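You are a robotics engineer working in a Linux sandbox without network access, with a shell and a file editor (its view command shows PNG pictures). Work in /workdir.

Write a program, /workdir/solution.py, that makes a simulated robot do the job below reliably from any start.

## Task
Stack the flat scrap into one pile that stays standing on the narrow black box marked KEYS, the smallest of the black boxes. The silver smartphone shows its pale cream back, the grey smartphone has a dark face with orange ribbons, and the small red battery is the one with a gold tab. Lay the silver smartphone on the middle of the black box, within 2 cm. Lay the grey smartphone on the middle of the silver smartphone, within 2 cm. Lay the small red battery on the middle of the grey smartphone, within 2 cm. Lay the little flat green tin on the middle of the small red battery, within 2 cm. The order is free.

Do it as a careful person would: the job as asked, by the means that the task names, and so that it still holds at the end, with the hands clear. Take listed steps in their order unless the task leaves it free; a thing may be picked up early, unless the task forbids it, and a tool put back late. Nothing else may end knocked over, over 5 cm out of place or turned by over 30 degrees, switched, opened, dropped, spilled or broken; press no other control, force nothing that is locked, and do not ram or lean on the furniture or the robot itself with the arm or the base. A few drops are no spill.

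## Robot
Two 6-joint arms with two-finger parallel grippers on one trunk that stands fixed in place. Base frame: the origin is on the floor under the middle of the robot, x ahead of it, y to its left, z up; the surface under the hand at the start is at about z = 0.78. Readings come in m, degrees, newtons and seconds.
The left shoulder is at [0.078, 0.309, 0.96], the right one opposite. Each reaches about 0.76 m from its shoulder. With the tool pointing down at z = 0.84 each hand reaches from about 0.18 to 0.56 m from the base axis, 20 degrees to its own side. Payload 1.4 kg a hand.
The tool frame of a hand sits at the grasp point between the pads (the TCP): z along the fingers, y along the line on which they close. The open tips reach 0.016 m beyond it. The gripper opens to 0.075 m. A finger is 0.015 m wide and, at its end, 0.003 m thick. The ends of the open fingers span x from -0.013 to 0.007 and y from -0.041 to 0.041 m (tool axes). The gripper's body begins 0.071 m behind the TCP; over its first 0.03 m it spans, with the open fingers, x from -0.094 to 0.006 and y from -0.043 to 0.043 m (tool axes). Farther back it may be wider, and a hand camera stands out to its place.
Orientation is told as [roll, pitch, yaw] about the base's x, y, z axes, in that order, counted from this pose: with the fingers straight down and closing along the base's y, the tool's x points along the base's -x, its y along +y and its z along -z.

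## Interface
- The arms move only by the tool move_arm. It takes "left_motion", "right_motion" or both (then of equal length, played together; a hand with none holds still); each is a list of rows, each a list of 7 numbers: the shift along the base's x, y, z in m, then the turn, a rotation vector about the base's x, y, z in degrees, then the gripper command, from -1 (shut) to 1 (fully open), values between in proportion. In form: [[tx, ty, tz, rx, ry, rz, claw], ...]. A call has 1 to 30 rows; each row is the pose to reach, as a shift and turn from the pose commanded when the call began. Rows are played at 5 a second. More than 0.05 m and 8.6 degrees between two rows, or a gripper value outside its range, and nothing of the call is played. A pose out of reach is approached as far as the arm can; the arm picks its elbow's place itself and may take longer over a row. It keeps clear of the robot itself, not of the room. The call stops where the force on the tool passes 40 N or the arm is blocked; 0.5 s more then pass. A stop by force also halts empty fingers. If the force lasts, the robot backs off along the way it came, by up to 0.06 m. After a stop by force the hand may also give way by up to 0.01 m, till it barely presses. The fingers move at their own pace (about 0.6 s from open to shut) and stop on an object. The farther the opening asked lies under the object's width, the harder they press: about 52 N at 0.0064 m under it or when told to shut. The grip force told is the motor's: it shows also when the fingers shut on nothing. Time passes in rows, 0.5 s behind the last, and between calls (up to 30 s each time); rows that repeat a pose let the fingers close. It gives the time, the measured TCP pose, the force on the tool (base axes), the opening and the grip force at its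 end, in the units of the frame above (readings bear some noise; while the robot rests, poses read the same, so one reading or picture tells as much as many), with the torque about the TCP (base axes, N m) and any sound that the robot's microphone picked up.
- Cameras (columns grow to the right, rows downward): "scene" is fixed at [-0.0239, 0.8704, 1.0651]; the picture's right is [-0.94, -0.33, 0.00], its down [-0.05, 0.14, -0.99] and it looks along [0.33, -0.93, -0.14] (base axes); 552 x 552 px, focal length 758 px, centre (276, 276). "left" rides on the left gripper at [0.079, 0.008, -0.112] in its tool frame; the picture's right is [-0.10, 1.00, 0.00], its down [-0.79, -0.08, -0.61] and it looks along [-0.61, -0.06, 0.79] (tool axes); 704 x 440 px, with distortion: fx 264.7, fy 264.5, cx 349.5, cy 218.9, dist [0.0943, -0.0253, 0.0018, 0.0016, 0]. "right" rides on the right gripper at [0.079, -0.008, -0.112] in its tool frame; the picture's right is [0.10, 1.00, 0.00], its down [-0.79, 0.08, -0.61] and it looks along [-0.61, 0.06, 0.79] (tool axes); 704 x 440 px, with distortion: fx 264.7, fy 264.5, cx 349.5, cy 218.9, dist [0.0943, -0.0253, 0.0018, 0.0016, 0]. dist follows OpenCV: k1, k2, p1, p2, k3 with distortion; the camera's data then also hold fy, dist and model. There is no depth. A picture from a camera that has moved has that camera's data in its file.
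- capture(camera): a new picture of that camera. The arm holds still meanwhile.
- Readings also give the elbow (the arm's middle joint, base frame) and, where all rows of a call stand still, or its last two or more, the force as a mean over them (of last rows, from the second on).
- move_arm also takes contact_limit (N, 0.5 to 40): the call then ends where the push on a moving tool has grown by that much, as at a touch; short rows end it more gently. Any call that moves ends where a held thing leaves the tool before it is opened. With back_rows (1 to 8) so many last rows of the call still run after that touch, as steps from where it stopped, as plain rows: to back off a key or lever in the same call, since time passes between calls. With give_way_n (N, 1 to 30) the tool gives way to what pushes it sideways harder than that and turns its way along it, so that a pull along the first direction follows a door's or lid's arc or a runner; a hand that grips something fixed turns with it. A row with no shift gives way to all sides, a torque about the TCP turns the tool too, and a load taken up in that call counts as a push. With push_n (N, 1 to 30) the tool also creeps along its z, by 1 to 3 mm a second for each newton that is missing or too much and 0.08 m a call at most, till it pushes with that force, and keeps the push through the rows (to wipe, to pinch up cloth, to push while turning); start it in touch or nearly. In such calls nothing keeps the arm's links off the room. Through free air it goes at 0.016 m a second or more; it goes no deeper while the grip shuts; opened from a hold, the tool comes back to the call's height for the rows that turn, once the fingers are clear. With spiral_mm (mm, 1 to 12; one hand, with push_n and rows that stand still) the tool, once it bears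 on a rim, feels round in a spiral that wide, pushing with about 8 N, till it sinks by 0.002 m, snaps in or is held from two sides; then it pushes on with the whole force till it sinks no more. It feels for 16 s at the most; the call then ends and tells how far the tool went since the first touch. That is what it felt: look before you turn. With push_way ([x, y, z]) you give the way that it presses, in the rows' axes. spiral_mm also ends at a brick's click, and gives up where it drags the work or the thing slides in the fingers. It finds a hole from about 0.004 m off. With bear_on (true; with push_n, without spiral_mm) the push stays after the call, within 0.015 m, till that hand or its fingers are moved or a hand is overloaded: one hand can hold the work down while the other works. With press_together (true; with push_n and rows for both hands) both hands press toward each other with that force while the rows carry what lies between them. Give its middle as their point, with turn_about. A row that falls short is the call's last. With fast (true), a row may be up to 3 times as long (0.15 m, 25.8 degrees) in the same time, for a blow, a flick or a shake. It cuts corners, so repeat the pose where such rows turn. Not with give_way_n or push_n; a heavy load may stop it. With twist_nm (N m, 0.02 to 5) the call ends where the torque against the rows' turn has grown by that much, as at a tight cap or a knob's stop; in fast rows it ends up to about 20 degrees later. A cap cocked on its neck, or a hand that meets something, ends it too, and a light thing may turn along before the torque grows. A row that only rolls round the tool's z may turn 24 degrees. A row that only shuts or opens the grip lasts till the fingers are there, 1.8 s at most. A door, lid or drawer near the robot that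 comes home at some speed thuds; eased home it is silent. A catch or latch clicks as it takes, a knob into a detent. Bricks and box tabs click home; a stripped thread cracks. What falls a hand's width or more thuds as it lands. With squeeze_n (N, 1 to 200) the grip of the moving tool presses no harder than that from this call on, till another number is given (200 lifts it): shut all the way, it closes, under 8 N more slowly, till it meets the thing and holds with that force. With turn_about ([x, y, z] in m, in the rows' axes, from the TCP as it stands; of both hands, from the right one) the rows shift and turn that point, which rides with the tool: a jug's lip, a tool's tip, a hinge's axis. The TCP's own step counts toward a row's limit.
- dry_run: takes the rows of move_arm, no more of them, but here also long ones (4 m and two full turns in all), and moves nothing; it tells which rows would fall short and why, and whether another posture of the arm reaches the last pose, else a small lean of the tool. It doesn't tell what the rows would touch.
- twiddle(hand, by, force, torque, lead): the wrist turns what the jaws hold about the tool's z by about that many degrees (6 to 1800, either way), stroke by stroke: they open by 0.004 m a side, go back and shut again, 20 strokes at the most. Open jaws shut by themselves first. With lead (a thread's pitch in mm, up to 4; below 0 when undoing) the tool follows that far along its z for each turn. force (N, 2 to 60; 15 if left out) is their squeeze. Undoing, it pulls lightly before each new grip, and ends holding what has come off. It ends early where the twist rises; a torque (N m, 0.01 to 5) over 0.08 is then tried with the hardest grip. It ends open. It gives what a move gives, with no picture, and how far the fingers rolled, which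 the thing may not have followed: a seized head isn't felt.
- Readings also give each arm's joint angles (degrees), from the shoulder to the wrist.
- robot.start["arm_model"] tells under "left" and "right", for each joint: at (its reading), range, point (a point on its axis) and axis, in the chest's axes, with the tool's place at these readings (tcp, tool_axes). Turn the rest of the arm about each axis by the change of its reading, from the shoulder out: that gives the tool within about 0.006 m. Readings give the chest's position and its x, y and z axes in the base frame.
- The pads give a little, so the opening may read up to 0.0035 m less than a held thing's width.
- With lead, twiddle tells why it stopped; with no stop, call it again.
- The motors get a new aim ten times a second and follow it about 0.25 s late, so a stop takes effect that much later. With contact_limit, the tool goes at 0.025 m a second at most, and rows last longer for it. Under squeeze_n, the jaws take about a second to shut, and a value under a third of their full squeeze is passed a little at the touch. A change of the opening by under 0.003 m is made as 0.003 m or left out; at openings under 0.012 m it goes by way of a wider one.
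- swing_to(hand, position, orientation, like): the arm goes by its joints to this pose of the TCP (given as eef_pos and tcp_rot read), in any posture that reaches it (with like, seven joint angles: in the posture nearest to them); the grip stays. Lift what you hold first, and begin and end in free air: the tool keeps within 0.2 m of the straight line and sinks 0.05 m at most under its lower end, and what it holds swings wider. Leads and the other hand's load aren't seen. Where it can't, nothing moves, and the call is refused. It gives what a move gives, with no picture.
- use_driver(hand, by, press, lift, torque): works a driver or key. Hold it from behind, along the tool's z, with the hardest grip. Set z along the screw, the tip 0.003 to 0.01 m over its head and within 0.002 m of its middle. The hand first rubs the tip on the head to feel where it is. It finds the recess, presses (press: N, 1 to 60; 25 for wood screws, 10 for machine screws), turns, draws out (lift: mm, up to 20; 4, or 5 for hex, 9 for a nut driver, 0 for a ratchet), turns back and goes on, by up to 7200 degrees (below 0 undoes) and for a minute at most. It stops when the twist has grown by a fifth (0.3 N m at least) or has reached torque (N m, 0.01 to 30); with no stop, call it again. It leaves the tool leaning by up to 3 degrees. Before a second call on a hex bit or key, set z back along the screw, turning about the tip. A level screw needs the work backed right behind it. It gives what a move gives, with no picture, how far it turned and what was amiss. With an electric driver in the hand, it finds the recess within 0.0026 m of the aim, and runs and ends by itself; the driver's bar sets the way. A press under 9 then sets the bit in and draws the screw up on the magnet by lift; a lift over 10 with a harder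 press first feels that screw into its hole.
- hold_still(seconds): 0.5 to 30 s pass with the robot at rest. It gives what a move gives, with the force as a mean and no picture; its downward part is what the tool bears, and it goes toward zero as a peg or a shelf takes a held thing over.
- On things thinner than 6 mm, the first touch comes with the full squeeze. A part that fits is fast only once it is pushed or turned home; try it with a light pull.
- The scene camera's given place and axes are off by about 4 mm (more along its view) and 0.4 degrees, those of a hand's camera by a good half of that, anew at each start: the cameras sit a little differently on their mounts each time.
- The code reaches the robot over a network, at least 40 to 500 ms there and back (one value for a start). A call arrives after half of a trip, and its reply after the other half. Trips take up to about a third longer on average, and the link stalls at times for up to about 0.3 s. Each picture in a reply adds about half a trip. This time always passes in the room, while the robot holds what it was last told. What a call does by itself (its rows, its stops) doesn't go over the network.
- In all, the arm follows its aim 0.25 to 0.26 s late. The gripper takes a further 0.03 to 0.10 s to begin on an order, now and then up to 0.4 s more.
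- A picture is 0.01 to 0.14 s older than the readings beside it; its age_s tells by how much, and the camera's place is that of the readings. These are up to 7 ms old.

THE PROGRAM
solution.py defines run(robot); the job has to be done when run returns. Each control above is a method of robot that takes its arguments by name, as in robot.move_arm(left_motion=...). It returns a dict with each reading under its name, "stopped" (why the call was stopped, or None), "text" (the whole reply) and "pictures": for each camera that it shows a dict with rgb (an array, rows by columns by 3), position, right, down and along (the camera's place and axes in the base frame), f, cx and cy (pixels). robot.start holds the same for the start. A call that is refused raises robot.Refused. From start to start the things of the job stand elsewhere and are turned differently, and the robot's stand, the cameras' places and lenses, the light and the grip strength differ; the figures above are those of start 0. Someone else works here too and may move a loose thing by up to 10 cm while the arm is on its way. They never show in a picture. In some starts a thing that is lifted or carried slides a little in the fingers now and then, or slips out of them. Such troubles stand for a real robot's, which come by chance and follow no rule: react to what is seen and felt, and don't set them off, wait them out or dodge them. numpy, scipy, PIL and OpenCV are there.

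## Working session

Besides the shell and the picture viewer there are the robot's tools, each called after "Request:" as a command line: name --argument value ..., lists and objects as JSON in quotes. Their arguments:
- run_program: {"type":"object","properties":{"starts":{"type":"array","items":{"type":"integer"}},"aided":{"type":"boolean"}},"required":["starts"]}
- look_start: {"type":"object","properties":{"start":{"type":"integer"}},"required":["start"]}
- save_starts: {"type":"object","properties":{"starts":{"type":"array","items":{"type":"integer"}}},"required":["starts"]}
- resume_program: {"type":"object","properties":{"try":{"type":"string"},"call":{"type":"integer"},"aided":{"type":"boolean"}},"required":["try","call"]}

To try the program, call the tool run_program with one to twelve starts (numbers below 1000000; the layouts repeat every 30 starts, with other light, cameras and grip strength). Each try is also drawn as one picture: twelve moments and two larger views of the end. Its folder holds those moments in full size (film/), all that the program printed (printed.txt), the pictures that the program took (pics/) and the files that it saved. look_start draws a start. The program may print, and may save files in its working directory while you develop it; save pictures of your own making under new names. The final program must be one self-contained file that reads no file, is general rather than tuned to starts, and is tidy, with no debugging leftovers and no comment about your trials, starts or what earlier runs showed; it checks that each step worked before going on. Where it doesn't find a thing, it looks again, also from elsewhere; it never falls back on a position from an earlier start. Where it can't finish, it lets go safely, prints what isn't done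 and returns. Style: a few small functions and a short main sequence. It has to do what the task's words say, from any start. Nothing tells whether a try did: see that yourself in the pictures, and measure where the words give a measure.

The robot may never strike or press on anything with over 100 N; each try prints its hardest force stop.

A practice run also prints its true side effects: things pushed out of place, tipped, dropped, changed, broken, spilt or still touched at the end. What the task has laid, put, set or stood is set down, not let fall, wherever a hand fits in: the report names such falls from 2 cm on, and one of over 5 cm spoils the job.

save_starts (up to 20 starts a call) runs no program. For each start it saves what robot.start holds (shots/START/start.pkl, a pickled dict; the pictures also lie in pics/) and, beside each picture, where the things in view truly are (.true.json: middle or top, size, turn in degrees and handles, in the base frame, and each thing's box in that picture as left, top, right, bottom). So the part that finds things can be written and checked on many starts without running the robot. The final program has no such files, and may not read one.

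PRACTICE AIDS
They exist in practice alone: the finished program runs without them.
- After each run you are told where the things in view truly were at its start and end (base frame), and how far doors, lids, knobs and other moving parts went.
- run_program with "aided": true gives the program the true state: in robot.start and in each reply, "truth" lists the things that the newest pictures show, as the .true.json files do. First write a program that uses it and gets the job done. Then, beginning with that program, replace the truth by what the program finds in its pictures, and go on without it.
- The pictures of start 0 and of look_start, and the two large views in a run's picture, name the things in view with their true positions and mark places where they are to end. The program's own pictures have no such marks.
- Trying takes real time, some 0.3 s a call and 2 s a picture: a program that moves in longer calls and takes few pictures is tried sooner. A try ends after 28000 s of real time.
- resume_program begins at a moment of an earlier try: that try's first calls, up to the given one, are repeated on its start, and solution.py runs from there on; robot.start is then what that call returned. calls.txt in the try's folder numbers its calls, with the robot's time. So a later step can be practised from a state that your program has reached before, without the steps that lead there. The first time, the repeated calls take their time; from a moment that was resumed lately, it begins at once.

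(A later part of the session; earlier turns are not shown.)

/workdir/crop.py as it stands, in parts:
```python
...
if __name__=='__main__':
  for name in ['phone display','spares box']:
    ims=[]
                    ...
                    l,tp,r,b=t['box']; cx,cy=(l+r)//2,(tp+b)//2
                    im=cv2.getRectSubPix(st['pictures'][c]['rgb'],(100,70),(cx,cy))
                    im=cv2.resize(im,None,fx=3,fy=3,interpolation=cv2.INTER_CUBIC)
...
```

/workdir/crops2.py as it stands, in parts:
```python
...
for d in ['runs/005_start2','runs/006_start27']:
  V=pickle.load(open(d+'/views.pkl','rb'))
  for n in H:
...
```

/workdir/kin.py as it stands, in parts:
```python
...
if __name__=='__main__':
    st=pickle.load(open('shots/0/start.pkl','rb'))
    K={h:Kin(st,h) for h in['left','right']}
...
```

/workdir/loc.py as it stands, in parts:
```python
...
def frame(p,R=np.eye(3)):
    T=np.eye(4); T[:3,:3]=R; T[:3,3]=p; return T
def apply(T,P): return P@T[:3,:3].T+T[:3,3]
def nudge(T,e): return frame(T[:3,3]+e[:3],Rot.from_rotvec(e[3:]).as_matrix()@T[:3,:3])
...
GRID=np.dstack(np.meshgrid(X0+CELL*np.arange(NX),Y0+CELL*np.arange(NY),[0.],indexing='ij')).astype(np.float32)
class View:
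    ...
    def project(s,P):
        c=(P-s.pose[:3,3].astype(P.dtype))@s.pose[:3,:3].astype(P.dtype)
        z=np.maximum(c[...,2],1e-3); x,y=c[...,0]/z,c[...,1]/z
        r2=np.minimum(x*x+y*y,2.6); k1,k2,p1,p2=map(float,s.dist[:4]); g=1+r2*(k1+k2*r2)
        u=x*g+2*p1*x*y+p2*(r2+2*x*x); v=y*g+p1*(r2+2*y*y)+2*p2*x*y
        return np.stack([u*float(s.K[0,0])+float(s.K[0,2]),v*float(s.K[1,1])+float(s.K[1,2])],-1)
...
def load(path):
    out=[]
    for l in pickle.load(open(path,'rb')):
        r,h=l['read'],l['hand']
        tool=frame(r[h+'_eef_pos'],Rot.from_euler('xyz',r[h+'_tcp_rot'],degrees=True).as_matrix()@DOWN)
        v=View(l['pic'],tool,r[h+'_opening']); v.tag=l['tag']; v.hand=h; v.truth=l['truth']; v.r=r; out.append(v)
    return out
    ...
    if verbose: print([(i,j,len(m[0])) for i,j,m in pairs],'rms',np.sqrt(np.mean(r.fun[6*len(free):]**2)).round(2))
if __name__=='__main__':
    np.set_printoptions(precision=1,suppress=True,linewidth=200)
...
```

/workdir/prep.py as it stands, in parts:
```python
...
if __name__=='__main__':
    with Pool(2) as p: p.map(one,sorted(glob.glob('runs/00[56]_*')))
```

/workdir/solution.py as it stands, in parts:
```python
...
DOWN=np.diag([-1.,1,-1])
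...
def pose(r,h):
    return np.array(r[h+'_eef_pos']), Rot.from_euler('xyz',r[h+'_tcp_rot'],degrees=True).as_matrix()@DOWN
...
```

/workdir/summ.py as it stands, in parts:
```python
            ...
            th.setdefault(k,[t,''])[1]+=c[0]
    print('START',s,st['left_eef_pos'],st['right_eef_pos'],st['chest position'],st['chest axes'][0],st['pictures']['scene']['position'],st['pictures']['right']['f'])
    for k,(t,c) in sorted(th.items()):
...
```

View /workdir/viz/a.png

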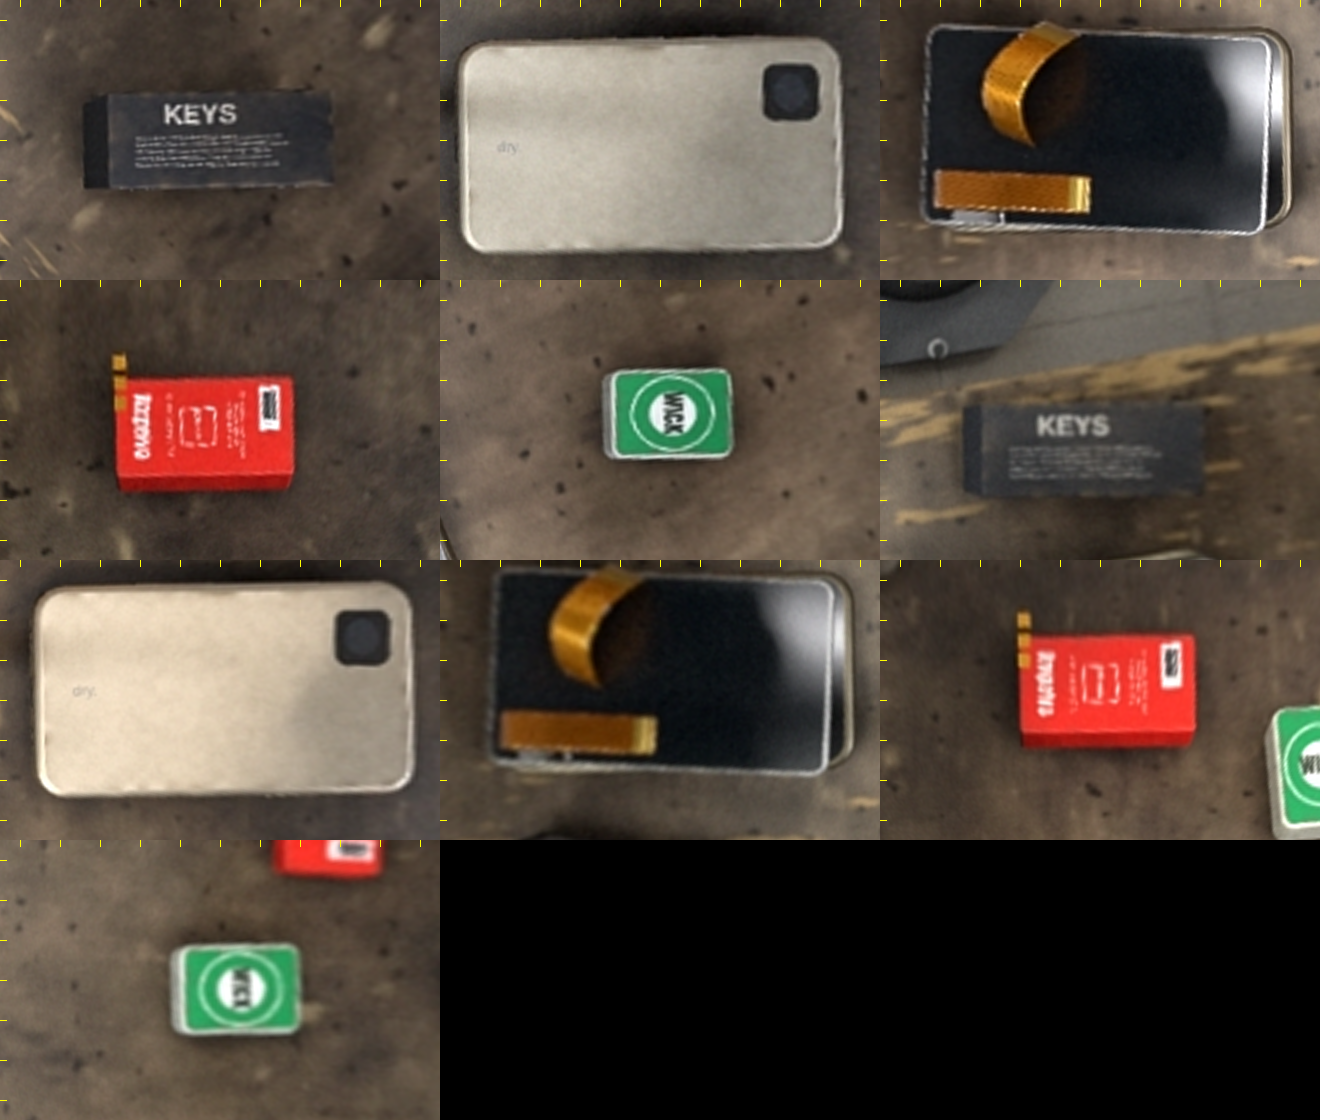

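```bash
cd /workdir; cat > det.py <<'E'
from loc import *
WOOD=(95,80,65)
def outline(length,width,radius,z=0,at=(0,0)):
    a=np.radians([q*90+k for q in range(4) for k in (0,30,60,90)])
    signs=np.repeat([(1,1),(-1,1),(-1,-1),(1,-1)],4,axis=0)
    xy=at+signs*[length/2-radius,width/2-radius]+radius*np.c_[np.cos(a),np.sin(a)]
    return np.c_[xy,np.full(len(xy),z)]
def slab(top,depth,colour,side):
    low=top-[0,0,depth]
    return [(side,np.array([low[i-1],low[i],top[i],top[i-1]])) for i in range(len(top))]+[(colour,top)]
def mark(colour,x0,x1,y0,y1): return [(colour,np.array([[x0,y0,0],[x1,y0,0],[x1,y1,0],[x0,y1,0]],float))]
def side_marks(colour,x0,x1,y,z0,z1):
    q=np.array([[x0,-y,z0],[x1,-y,z0],[x1,-y,z1],[x0,-y,z1]],float)
    return [(colour,q),(colour,q*[-1,-1,1])]
def arch(colour,a,b,width,height):
    t=np.linspace(0,1,9)
    line=np.c_[np.outer(1-t,a)+np.outer(t,b),height*np.sin(np.pi*t)]
    w=np.array([width/2,0,0])
    q=[np.array([p-w,p+w,n+w,n-w]) for p,n in zip(line,line[1:])]
    return [(colour,f) for g in q for f in (g,g[::-1])]
ORANGE=(190,115,30)
MODELS={
 'box':((56,24,20),slab(outline(56,24,0),20,(62,64,70),(26,27,30))+mark((140,140,140),-14,4,4,9)+mark((90,91,95),-21,15,-7,2)
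        +side_marks((65,65,65),-22,6,12,-14,-6)+side_marks((110,110,115),12,24,12,-16,-4)),
 'silver':((94,52,8),slab(outline(94,52,7),8,(215,200,178),(130,115,95))+[((45,45,48),outline(14,14,3,0,(35,13.5)))]),
 'grey':((90,50,10.5),slab(outline(90,50,6,-3.5,(2,0)),7,(80,75,68),(70,62,50))+slab(outline(86,49.5,3),3.5,(140,140,140),(110,110,110))
        +[((25,28,34),outline(83.5,47,2))]+mark(ORANGE,-40,-1,-21.2,-11.6)+arch(ORANGE,(-19,-3),(-10,25),8.5,13)),
 'battery':((44,24,5),slab(outline(44,24,0.5),5,(230,60,52),(185,35,30))+mark((215,190,190),13.2,18.8,-1.5,10)+mark((240,190,185),-17.7,-13.7,-8,8)),
 'tin':((29,21,6),slab(outline(29.5,21.5,2.5),6,(190,200,195),(160,160,155))+[((50,155,95),outline(27.5,19.5,1.5)),((190,205,200),outline(10,10,5))]),
}
def contrast(rgb,ok,fine,wide):
    mix=np.float32([[1/3,1/3,1/3],[1.5,-1.5,0],[1,1,-2]])
    m=ok.astype(np.float32)
    c=cv2.transform(cv2.log(rgb.astype(np.float32)+20),mix)*m[...,None]
    blur=lambda s: cv2.GaussianBlur(c,None,s)/np.maximum(cv2.GaussianBlur(m,None,s),1e-3)[...,None]
    return np.tanh((blur(fine)-blur(wide))/0.25)*m[...,None]
def paint(faces,eye,half):
    im=np.full((6*half[0]+3,6*half[1]+3,3),WOOD,np.uint8); body=np.zeros(im.shape[:2],np.uint8)
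    for colour,f in faces:
        xy=eye[:2]+(f[:,:2]-eye[:2])*(eye[2]/(eye[2]-f[:,2:]))
        if cv2.contourArea(xy.astype(np.float32),True)>0:
            px=((xy+half)[:,::-1]*3+1).round().astype(np.int32)
            cv2.fillPoly(im,[px],colour); cv2.fillPoly(body,[px],1)
    size=(2*half[1]+1,2*half[0]+1)
    return cv2.resize(im,size,interpolation=cv2.INTER_AREA),cv2.dilate(body[1::3,1::3],cv2.getStructuringElement(cv2.MORPH_ELLIPSE,(11,11)))>0
def sample(v,P):
    uv=v.project(P)
    return cv2.remap(v.rgb,uv,None,cv2.INTER_LINEAR),cv2.remap(v.free,uv,None,cv2.INTER_NEAREST)>0
STEP=np.array([.0004]*3+[.015]*3)
def fit(views,name,T,free=(0,1,5),passes=((2,7),(1,4),(1,4)),dbg=None):
    size,faces=MODELS[name]; half=np.array(size[:2])//2+10+int(size[2])
    grid=np.dstack(np.meshgrid(np.arange(-half[0],half[0]+1),np.arange(-half[1],half[1]+1),[0],indexing='ij')).astype(np.float32)/1000
    basis=np.diag(STEP)[list(free)]
    moved=lambda T,e: T@nudge(np.eye(4),e@basis)
    score=0
    for blur in passes:
        parts=[]
        for v in views:
            im,body=paint(faces,apply(np.linalg.inv(T),v.pose[:3,3])*1000,half)
            ok=sample(v,apply(T.astype(np.float32),grid))[1]
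            if (ok&body).sum()>0.5*body.sum(): parts.append((v,ok,ok&body,contrast(im,ok,*blur)[ok&body].ravel()))
        if not parts: return T,0
        unit=lambda a: a/(np.linalg.norm(a)+1e-6)
        def seen(T):
            P=apply(T.astype(np.float32),grid)
            return np.concatenate([unit(contrast(sample(v,P)[0],ok,*blur)[use].ravel()) for v,ok,use,_ in parts])
        want=np.concatenate([unit(p[3]) for p in parts])
        for _ in range(5):
            now=seen(T); J=np.array([seen(moved(T,e))-seen(moved(T,-e)) for e in np.eye(len(free))]).T/2
            score=now@want/len(parts)
            e=np.clip(np.linalg.lstsq(J,want/max(score,0.5)-now,rcond=None)[0],-5,5)
            T=moved(T,e)
            if abs(e).max()<0.2: break
    if dbg is not None: dbg.append(np.hstack([sample(v,apply(T.astype(np.float32),grid))[0],im]))
    return T,score
def lying(x,y,z,yaw): return frame([x,y,z],Rot.from_euler('z',yaw,degrees=True).as_matrix())
def guesses(views,name,z,count=4):
    size,faces=MODELS[name]
    grid=GRID[50:520:2,130:970:2]+np.float32([0,0,z])
    tot=np.zeros(grid.shape,np.float32); wt=np.zeros(grid.shape[:2],np.float32)
    for v in views:
        rgb,ok=sample(v,grid); w=ok/np.linalg.norm(grid-v.pose[:3,3].astype(np.float32),axis=2)**6
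        tot+=contrast(rgb,ok,0.8,3)*w[...,None]; wt+=w
    top=tot/np.maximum(wt,1e-6)[...,None]; energy=(top**2).sum(2)
    h=int(np.hypot(*size[:2])/2)+8
    maps=[]; yaws=np.arange(0,360,10)
    for yaw in yaws:
        R=lying(0,0,0,yaw)
        im,body=paint([(c,apply(R,f)) for c,f in faces],np.array([0,0,1e4]),np.array([h,h]))
        t=(contrast(im,np.ones_like(body),1.6,6)*body[...,None])[h%2::2,h%2::2]; b=body[h%2::2,h%2::2].astype(np.float32)
        num=sum(cv2.filter2D(top[...,c],-1,t[...,c],borderType=cv2.BORDER_CONSTANT) for c in range(3))
        maps.append(num/np.linalg.norm(t)/np.sqrt(cv2.filter2D(energy,-1,b,borderType=cv2.BORDER_CONSTANT)+0.02*b.sum()))
    maps=np.array(maps); out=[]
    for _ in range(count):
        k,i,j=np.unravel_index(maps.argmax(),maps.shape)
        out.append((lying(*grid[i,j],yaws[k]),maps[k,i,j]))
        maps[np.arange(k-3,k+4)%36,max(i-5,0):i+6,max(j-5,0):j+6]=0
    return out
def err(T,t,name):
    yaw=np.degrees(np.arctan2(T[1,0],T[0,0]))
    p=180 if name=='tin' else 360
    return np.r_[(T[:2,3]-t['centre'][:2])*1000,(yaw-t['yaw']+p/2)%p-p/2]
def one(d):
    cv2.setNumThreads(1); out=[]
    V=pickle.load(open(d+'/views.pkl','rb')); S=[v for v in V if v.tag=='survey']
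    for n in MODELS:
        z=TABLE+MODELS[n][0][2]/1000; t=S[-1].truth[n] if n!='grey' else S[-1].truth['phone display']
        t0=time.time(); G=guesses(S,n,z); t1=time.time()
        R=[(*fit(S,n,T),g) for T,g in G]; t2=time.time()
        R.sort(key=lambda r:-r[1]); T,s,g=R[0]
        far=[r for r in R if np.linalg.norm(r[0][:2,3]-T[:2,3])>0.02]
        v=[v for v in V if v.tag==n][0]
        Tc,sc=fit([v],n,T); T4,s4=fit([v],n,Tc,(0,1,2,5))
        out.append((n,f'{d[5:]:12s} {n:8s} g{g:.2f} s{s:.2f} e{err(T,t,n)} next {[round(float(r[1]),2) for r in R[1:]]} far {max([r[1] for r in far],default=0):.2f} close {sc:.2f} {err(Tc,t,n)-err(T,t,n)} dz {(T4[2,3]-z)*1000:.1f} t {t1-t0:.1f} {t2-t1:.1f}'))
    return out
if __name__=='__main__':
    import glob
    from multiprocessing import Pool
    np.set_printoptions(precision=1,suppress=True,linewidth=200)
    with Pool(2) as p: O=p.map(one,sorted(glob.glob('runs/00[56]_*')))
    for n in MODELS:
        for o in O:
            for k,l in o:
                if k==n: print(l)
E
export OMP_NUM_THREADS=1 OPENBLAS_NUM_THREADS=1; time python3 det.py
```

```text
005_start1   box      g0.55 s0.74 e[-1.9  1.4 -0.1] next [0.29, 0.29, 0.21] far 0.29 close 0.70 [-0.5 -0.1  1. ] dz 0.2 t 0.8 1.3
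005_start2   box      g0.49 s0.79 e[0.3 0.3 0.3] next [0.26, 0.24, 0.24] far 0.26 close 0.81 [-0.2 -0.   0.7] dz -0.4 t 0.8 1.0
005_start3   box      g0.68 s0.74 e[-3.6  1.5  0.8] next [0.57, 0.15, 0.14] far 0.15 close 0.75 [ 0.2 -0.3  0.6] dz -5.0 t 0.8 0.6
006_start12  box      g0.57 s0.74 e[-1.6 -6.  -1.2] next [0.65, 0.27, 0.25] far 0.27 close 0.71 [-0.4 -0.3  1.3] dz -2.2 t 0.7 1.0
006_start13  box      g0.56 s0.75 e[-2.4 -3.7 -0.4] next [0.28, 0.28, 0.27] far 0.28 close 0.73 [-0.1  0.   0.7] dz -5.4 t 0.8 1.1
006_start14  box      g0.58 s0.76 e[ 5.  -5.5  1.5] next [0.61, 0.36, 0.02] far 0.36 close 0.76 [ 0.1 -0.2  0.7] dz -2.4 t 0.7 0.9
006_start20  box      g0.52 s0.68 e[-0.5  1.2 -0.4] next [0.38, 0.38, 0.1] far 0.38 close 0.57 [ 0.4 -0.9  1.1] dz -1.0 t 0.8 0.9
006_start24  box      g0.66 s0.75 e[ 1.6 -1.3 -0.5] next [0.61, 0.39, 0.26] far 0.39 close 0.15 [ 1.4  3.6 -3.6] dz -13.4 t 0.7 0.7
006_start27  box      g0.58 s0.75 e[ 7.2 -2.6  1.4] next [0.62, 0.29, 0.28] far 0.29 close 0.77 [ 0.  -0.2 -0.8] dz -4.1 t 0.7 0.8
006_start4   box      g0.61 s0.72 e[0.2 2.2 1.9] next [0.58, 0.26, 0.25] far 0.26 close 0.73 [-0.5 -0.3  0.3] dz -3.1 t 0.7 0.8
006_start5   box      g0.43 s0.65 e[0.1 1.9 0. ] next [0.42, 0.33, 0.23] far 0.42 close 0.75 [-0.1 -0.1 -0.2] dz -2.0 t 0.7 0.9
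006_start9   box      g0.52 s0.74 e[6.  1.2 0.8] next [0.29, 0.28, 0.27] far 0.29 close 0.74 [-0.2 -0.5  0.3] dz -0.3 t 0.7 1.0
005_start1   silver   g0.92 s0.82 e[-3.8  3.7  0.6] next [0.65, 0.43, 0.4] far 0.40 close 0.92 [ 0.6  0.1 -0.4] dz 0.8 t 0.8 1.3
005_start2   silver   g0.88 s0.85 e[-1.8  1.9  1. ] next [0.69, 0.53, 0.44] far 0.44 close 0.91 [ 0.4  0.1 -0.2] dz 0.3 t 0.8 1.7
005_start3   silver   g0.90 s0.89 e[-7.1  0.4  0.4] next [0.74, 0.52, 0.49] far 0.00 close 0.87 [ 0.5 -0.  -0. ] dz -2.9 t 0.8 1.5
006_start12  silver   g0.90 s0.88 e[-3.4 -6.7  0.3] next [0.75, 0.53, 0.49] far 0.00 close 0.91 [ 0.4  0.3 -0.2] dz 0.0 t 0.7 1.2
006_start13  silver   g0.83 s0.71 e[-5.1 -6.   0.7] next [0.57, 0.4, 0.39] far 0.00 close 0.90 [ 1.2  0.3 -1. ] dz -1.7 t 0.7 0.7
006_start14  silver   g0.85 s0.85 e[-3.2 -0.9  2. ] next [0.68, 0.47, 0.45] far 0.45 close 0.92 [ 0.8  0.4 -0.4] dz -1.2 t 0.7 1.2
006_start20  silver   g0.90 s0.89 e[-1.2  1.   0.1] next [0.75, 0.51, 0.46] far 0.00 close 0.91 [ 0.4 -0.1 -0. ] dz -0.5 t 0.8 1.6
006_start24  silver   g0.89 s0.88 e[ 1.4 -3.  -0.2] next [0.73, 0.45, 0.44] far 0.00 close 0.90 [ 0.4  0.3 -0.3] dz -1.5 t 0.7 1.2
006_start27  silver   g0.90 s0.82 e[ 1.9 -1.5  1. ] next [0.68, 0.49, 0.44] far 0.00 close 0.89 [ 0.5  0.3 -0.3] dz -1.5 t 0.7 1.1
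006_start4   silver   g0.89 s0.79 e[-9.   3.7  2. ] next [0.62, 0.44, 0.39] far 0.00 close 0.92 [ 0.9  0.4 -0.2] dz -0.9 t 0.8 1.3
006_start5   silver   g0.91 s0.86 e[-1.3  1.3  0.5] next [0.7, 0.46, 0.44] far 0.44 close 0.92 [ 0.6  0.5 -0.5] dz -1.1 t 0.7 1.3
006_start9   silver   g0.88 s0.77 e[4.5 3.6 0.8] next [0.63, 0.41, 0.38] far 0.38 close 0.92 [ 0.7  0.3 -0.4] dz 0.7 t 0.7 1.7
005_start1   grey     g0.75 s0.74 e[-1.2 -0.4 -0.1] next [0.36, 0.27, 0.14] far 0.36 close 0.75 [-0.1  0.5 -0.2] dz -1.6 t 0.8 1.9
005_start2   grey     g0.78 s0.75 e[ 2.7 -0.6  0.5] next [0.36, 0.27, 0.19] far 0.36 close 0.74 [-0.2  0.3 -0.3] dz -2.0 t 0.8 1.6
005_start3   grey     g0.71 s0.72 e[-3.6  2.  -0. ] next [0.42, 0.29, 0.27] far 0.42 close 0.69 [ 0.   0.7 -0.3] dz -5.8 t 0.8 1.0
006_start12  grey     g0.73 s0.74 e[-0.9 -6.9 -0.1] next [0.38, 0.26, 0.22] far 0.38 close 0.74 [-0.   0.6 -0.3] dz -3.9 t 0.7 1.1
006_start13  grey     g0.73 s0.72 e[-2.4 -3.2 -0.6] next [0.38, 0.25, 0.2] far 0.38 close 0.72 [-0.2  0.5 -0.5] dz -5.7 t 0.7 1.6
006_start14  grey     g0.78 s0.81 e[ 9.2 -4.7  1.2] next [0.41, 0.27, 0.21] far 0.41 close 0.76 [-0.1  0.4 -0.1] dz -3.3 t 0.7 0.9
006_start20  grey     g0.72 s0.76 e[ 0.2  0.5 -0.3] next [0.41, 0.29, 0.26] far 0.41 close 0.73 [-0.   0.5 -0.2] dz -3.9 t 0.7 1.1
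006_start24  grey     g0.75 s0.79 e[ 1.2 -1.6 -0.7] next [0.41, 0.27, 0.24] far 0.41 close 0.71 [-0.1  0.5 -0.4] dz -4.8 t 0.7 1.1
006_start27  grey     g0.77 s0.74 e[ 7.3 -2.   0.3] next [0.34, 0.25, 0.19] far 0.34 close 0.70 [ 0.   0.2 -0.1] dz -4.5 t 0.7 1.1
006_start4   grey     g0.80 s0.73 e[3.7 2.6 1.3] next [0.3, 0.26, 0.16] far 0.30 close 0.72 [-0.   0.3 -0.2] dz -4.0 t 0.7 1.7
006_start5   grey     g0.73 s0.78 e[ 1.2  1.4 -0.1] next [0.39, 0.27, 0.21] far 0.39 close 0.72 [-0.1  0.5 -0.5] dz -4.7 t 0.7 0.9
006_start9   grey     g0.76 s0.76 e[ 7.6 -0.1  0.1] next [0.37, 0.26, 0.21] far 0.37 close 0.76 [-0.1  0.4 -0.2] dz -2.0 t 0.7 1.3
005_start1   battery  g0.62 s0.74 e[-1.3  3.4 -0.4] next [0.64, 0.24, 0.09] far 0.09 close 0.87 [-0.2 -0.1  0.5] dz 2.1 t 0.8 0.6
005_start2   battery  g0.64 s0.80 e[-1.2  4.   0.1] next [0.68, 0.24, 0.13] far 0.13 close 0.89 [-0.2 -0.2  0.5] dz 1.3 t 0.7 0.4
005_start3   battery  g0.76 s0.81 e[-6.9  0.7  0.4] next [0.7, 0.42, 0.22] far 0.22 close 0.84 [ 0.1 -0.1 -0. ] dz -1.5 t 0.7 0.7
006_start12  battery  g0.63 s0.77 e[-2.2 -6.1 -0.6] next [0.66, 0.22, 0.0] far 0.22 close 0.87 [-0.   0.   0.4] dz 1.5 t 0.7 0.2
006_start13  battery  g0.83 s0.87 e[-2.3 -4.6 -0.6] next [0.76, 0.45, 0.44] far 0.00 close 0.85 [-0.3 -0.4  0.3] dz 1.3 t 0.7 0.5
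006_start14  battery  g0.72 s0.82 e[ 3.9 -0.2  1. ] next [0.7, 0.33, 0.22] far 0.33 close 0.89 [-0.   0.   0.3] dz 0.4 t 0.7 0.4
006_start20  battery  g0.74 s0.81 e[-0.3  0.6 -0.1] next [0.69, 0.32, 0.24] far 0.32 close 0.88 [-0.   0.2 -0.1] dz 1.3 t 0.7 0.3
006_start24  battery  g0.77 s0.85 e[ 2.  -3.3 -0.8] next [0.72, 0.37, 0.3] far 0.30 close 0.85 [-0.2 -0.3  0.2] dz 0.8 t 0.7 0.4
006_start27  battery  g0.69 s0.82 e[ 4.5 -1.9  0.6] next [0.69, 0.42, 0.4] far 0.00 close 0.89 [-0.1  0.  -0. ] dz 0.2 t 0.7 0.7
006_start4   battery  g0.74 s0.85 e[-2.8  2.   1.5] next [0.74, 0.44, 0.43] far 0.00 close 0.86 [-0.  -0.2  0.2] dz 0.8 t 0.7 0.6
006_start5   battery  g0.72 s0.85 e[ 0.1  1.7 -0.4] next [0.72, 0.24, 0.22] far 0.24 close 0.89 [0.1 0.  0.1] dz 0.1 t 0.7 0.3
006_start9   battery  g0.68 s0.81 e[ 6.7  3.3 -0. ] next [0.68, 0.35, 0.34] far 0.35 close 0.87 [-0.2 -0.5  0.4] dz 2.2 t 0.7 0.4
005_start1   tin      g0.52 s0.84 e[-0.1 -0.4  0.3] next [0.84, 0.84, 0.84] far 0.00 close 0.90 [ 0.1  0.2 -0.4] dz 1.8 t 0.8 0.5
005_start2   tin      g0.51 s0.84 e[3.6 0.3 0.6] next [0.84, 0.84, 0.84] far 0.00 close 0.90 [-0.1  0.1  0.2] dz 0.9 t 0.7 0.6
005_start3   tin      g0.83 s0.83 e[-6.3  1.6  0.9] next [0.83, 0.19, 0.19] far 0.19 close 0.86 [0.1 0.1 0.2] dz -0.6 t 0.7 0.4
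006_start12  tin      g0.80 s0.78 e[-1.2 -6.3  1.8] next [0.78, 0.77, 0.77] far 0.00 close 0.90 [-0.2  0.1 -1.2] dz -0.1 t 0.7 0.5
006_start13  tin      g0.46 s0.76 e[-3.6 -4.6 -0.1] next [0.76, 0.76, 0.76] far 0.00 close 0.87 [-0.2 -0.1  0.1] dz -2.0 t 0.7 0.4
006_start14  tin      g0.87 s0.87 e[11.4 -2.9  2.5] next [0.87, 0.87, 0.87] far 0.00 close 0.91 [-0.1  0.2 -0.2] dz -2.6 t 0.7 0.4
006_start20  tin      g0.53 s0.86 e[0.2 0.7 0.3] next [0.86, 0.86, 0.86] far 0.00 close 0.90 [-0.3  0.1  0.2] dz 0.5 t 0.7 0.4
006_start24  tin      g0.50 s0.86 e[ 0.5 -2.3 -0.4] next [0.86, 0.86, 0.86] far 0.00 close 0.89 [-0.1  0.2 -0.3] dz -0.9 t 0.7 0.4
006_start27  tin      g0.53 s0.85 e[ 5.3 -1.9  1.1] next [0.85, 0.85, 0.85] far 0.00 close 0.89 [0.  0.  0.1] dz -0.2 t 0.7 0.5
006_start4   tin      g0.52 s0.81 e[4.1 5.  2.6] next [0.81, 0.81, 0.81] far 0.00 close 0.89 [-0.1  0.1 -1. ] dz 0.8 t 0.7 0.4
006_start5   tin      g0.52 s0.86 e[0.7 1.5 0.7] next [0.86, 0.85, 0.85] far 0.00 close 0.90 [-0.1  0.1 -0.2] dz -1.8 t 0.7 0.6
006_start9   tin      g0.83 s0.85 e[8.2 0.4 0.8] next [0.85, 0.85, 0.85] far 0.00 close 0.90 [-0.1  0.1 -0.3] dz -1.0 t 0.7 0.4
real	0m53.911s
user	1m42.576s
sys	0m0.410s
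```

```bash
cd /workdir; cat > fing.py <<'E'
from det import *
import json
np.set_printoptions(precision=1,suppress=True,linewidth=200)
st=pickle.load(open('shots/0/start.pkl','rb')); p=st['pictures']['right']
tool=frame(st['right_eef_pos'],Rot.from_euler('xyz',st['right_tcp_rot'],degrees=True).as_matrix()@DOWN)
v=View(p,tool,0.075); C=np.linalg.inv(tool)@v.read; print(C[:3,3]*1000)
def back(px,axis,val):
    n=cv2.undistortPoints(np.array([[px]],float),v.K,v.dist)[0,0]; d=C[:3,:3]@np.r_[n,1]
    return (C[:3,3]+d*(val-C[axis,3])/d[axis])*1000
im=cv2.resize(p['rgb'][160:360,120:560],None,fx=3,fy=3,interpolation=cv2.INTER_CUBIC)
im=(255*(im/255)**0.7).astype(np.uint8)
for x in range(120,560,20): cv2.putText(im,str(x),((x-120)*3,12),0,.35,(255,255,0)); cv2.line(im,((x-120)*3+1,14),((x-120)*3+1,22),(255,255,0))
for y in range(160,360,20): cv2.putText(im,str(y),(0,(y-160)*3+5),0,.35,(255,255,0))
cv2.imwrite('viz/a.png',im[...,::-1])
print('outer',[back(q,0,0.006) for q in [(417,188),(430,208),(450,237),(475,258),(505,283),(535,315)]])
print('crease',[back(q,1,0.0375) for q in [(415,188),(445,248),(480,313)]])
print('inner',[back(q,1,0.0375) for q in [(413,190),(410,210),(409,230),(409,280),(410,340)]])
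print('innerL',[back(q,1,-0.0375) for q in [(278,178),(280,200),(278,230),(271,265),(265,297)]])
s=pickle.load(open('shots/8/start.pkl','rb'))
im2=cv2.resize(s['pictures']['scene']['rgb'][60:330,220:552],None,fx=2,fy=2,interpolation=cv2.INTER_CUBIC)
s=pickle.load(open('shots/3/start.pkl','rb'))
im3=cv2.resize(s['pictures']['scene']['rgb'][0:270,0:328],None,fx=2,fy=2,interpolation=cv2.INTER_CUBIC)
cv2.imwrite('viz/a.png',np.vstack([im,np.hstack([im2,(255*(im3/255)**0.7).astype(np.uint8)])])[...,::-1])
E
python3 fing.py
```

```text
[  79.6   -8.5 -111.6]
outer [array([ 6. , 36.8, 17. ]), array([ 6. , 39.5, -2. ]), array([  6. ,  43. , -23.5]), array([  6. ,  49.4, -35.3]), array([  6. ,  55.6, -47. ]), array([  6. ,  59.2, -59.4])]
crease [array([ 2.9, 37.5, 22.2]), array([  7.8,  37.5, -32.8]), array([ 11.3,  37.5, -64.1])]
inner [array([ 0. , 37.5, 24.6]), array([-11.1,  37.5,  19.6]), array([-20.1,  37.5,  11.3]), array([-38.3,  37.5, -11.6]), array([-56.9,  37.5, -36.4])]
innerL [array([ 11.1, -37.5,   6.2]), array([ -2.4, -37.5,   6.7]), array([-15.7, -37.5,  -2.4]), array([-23.1, -37.5, -20.5]), array([-29.9, -37.5, -34.2])]
```

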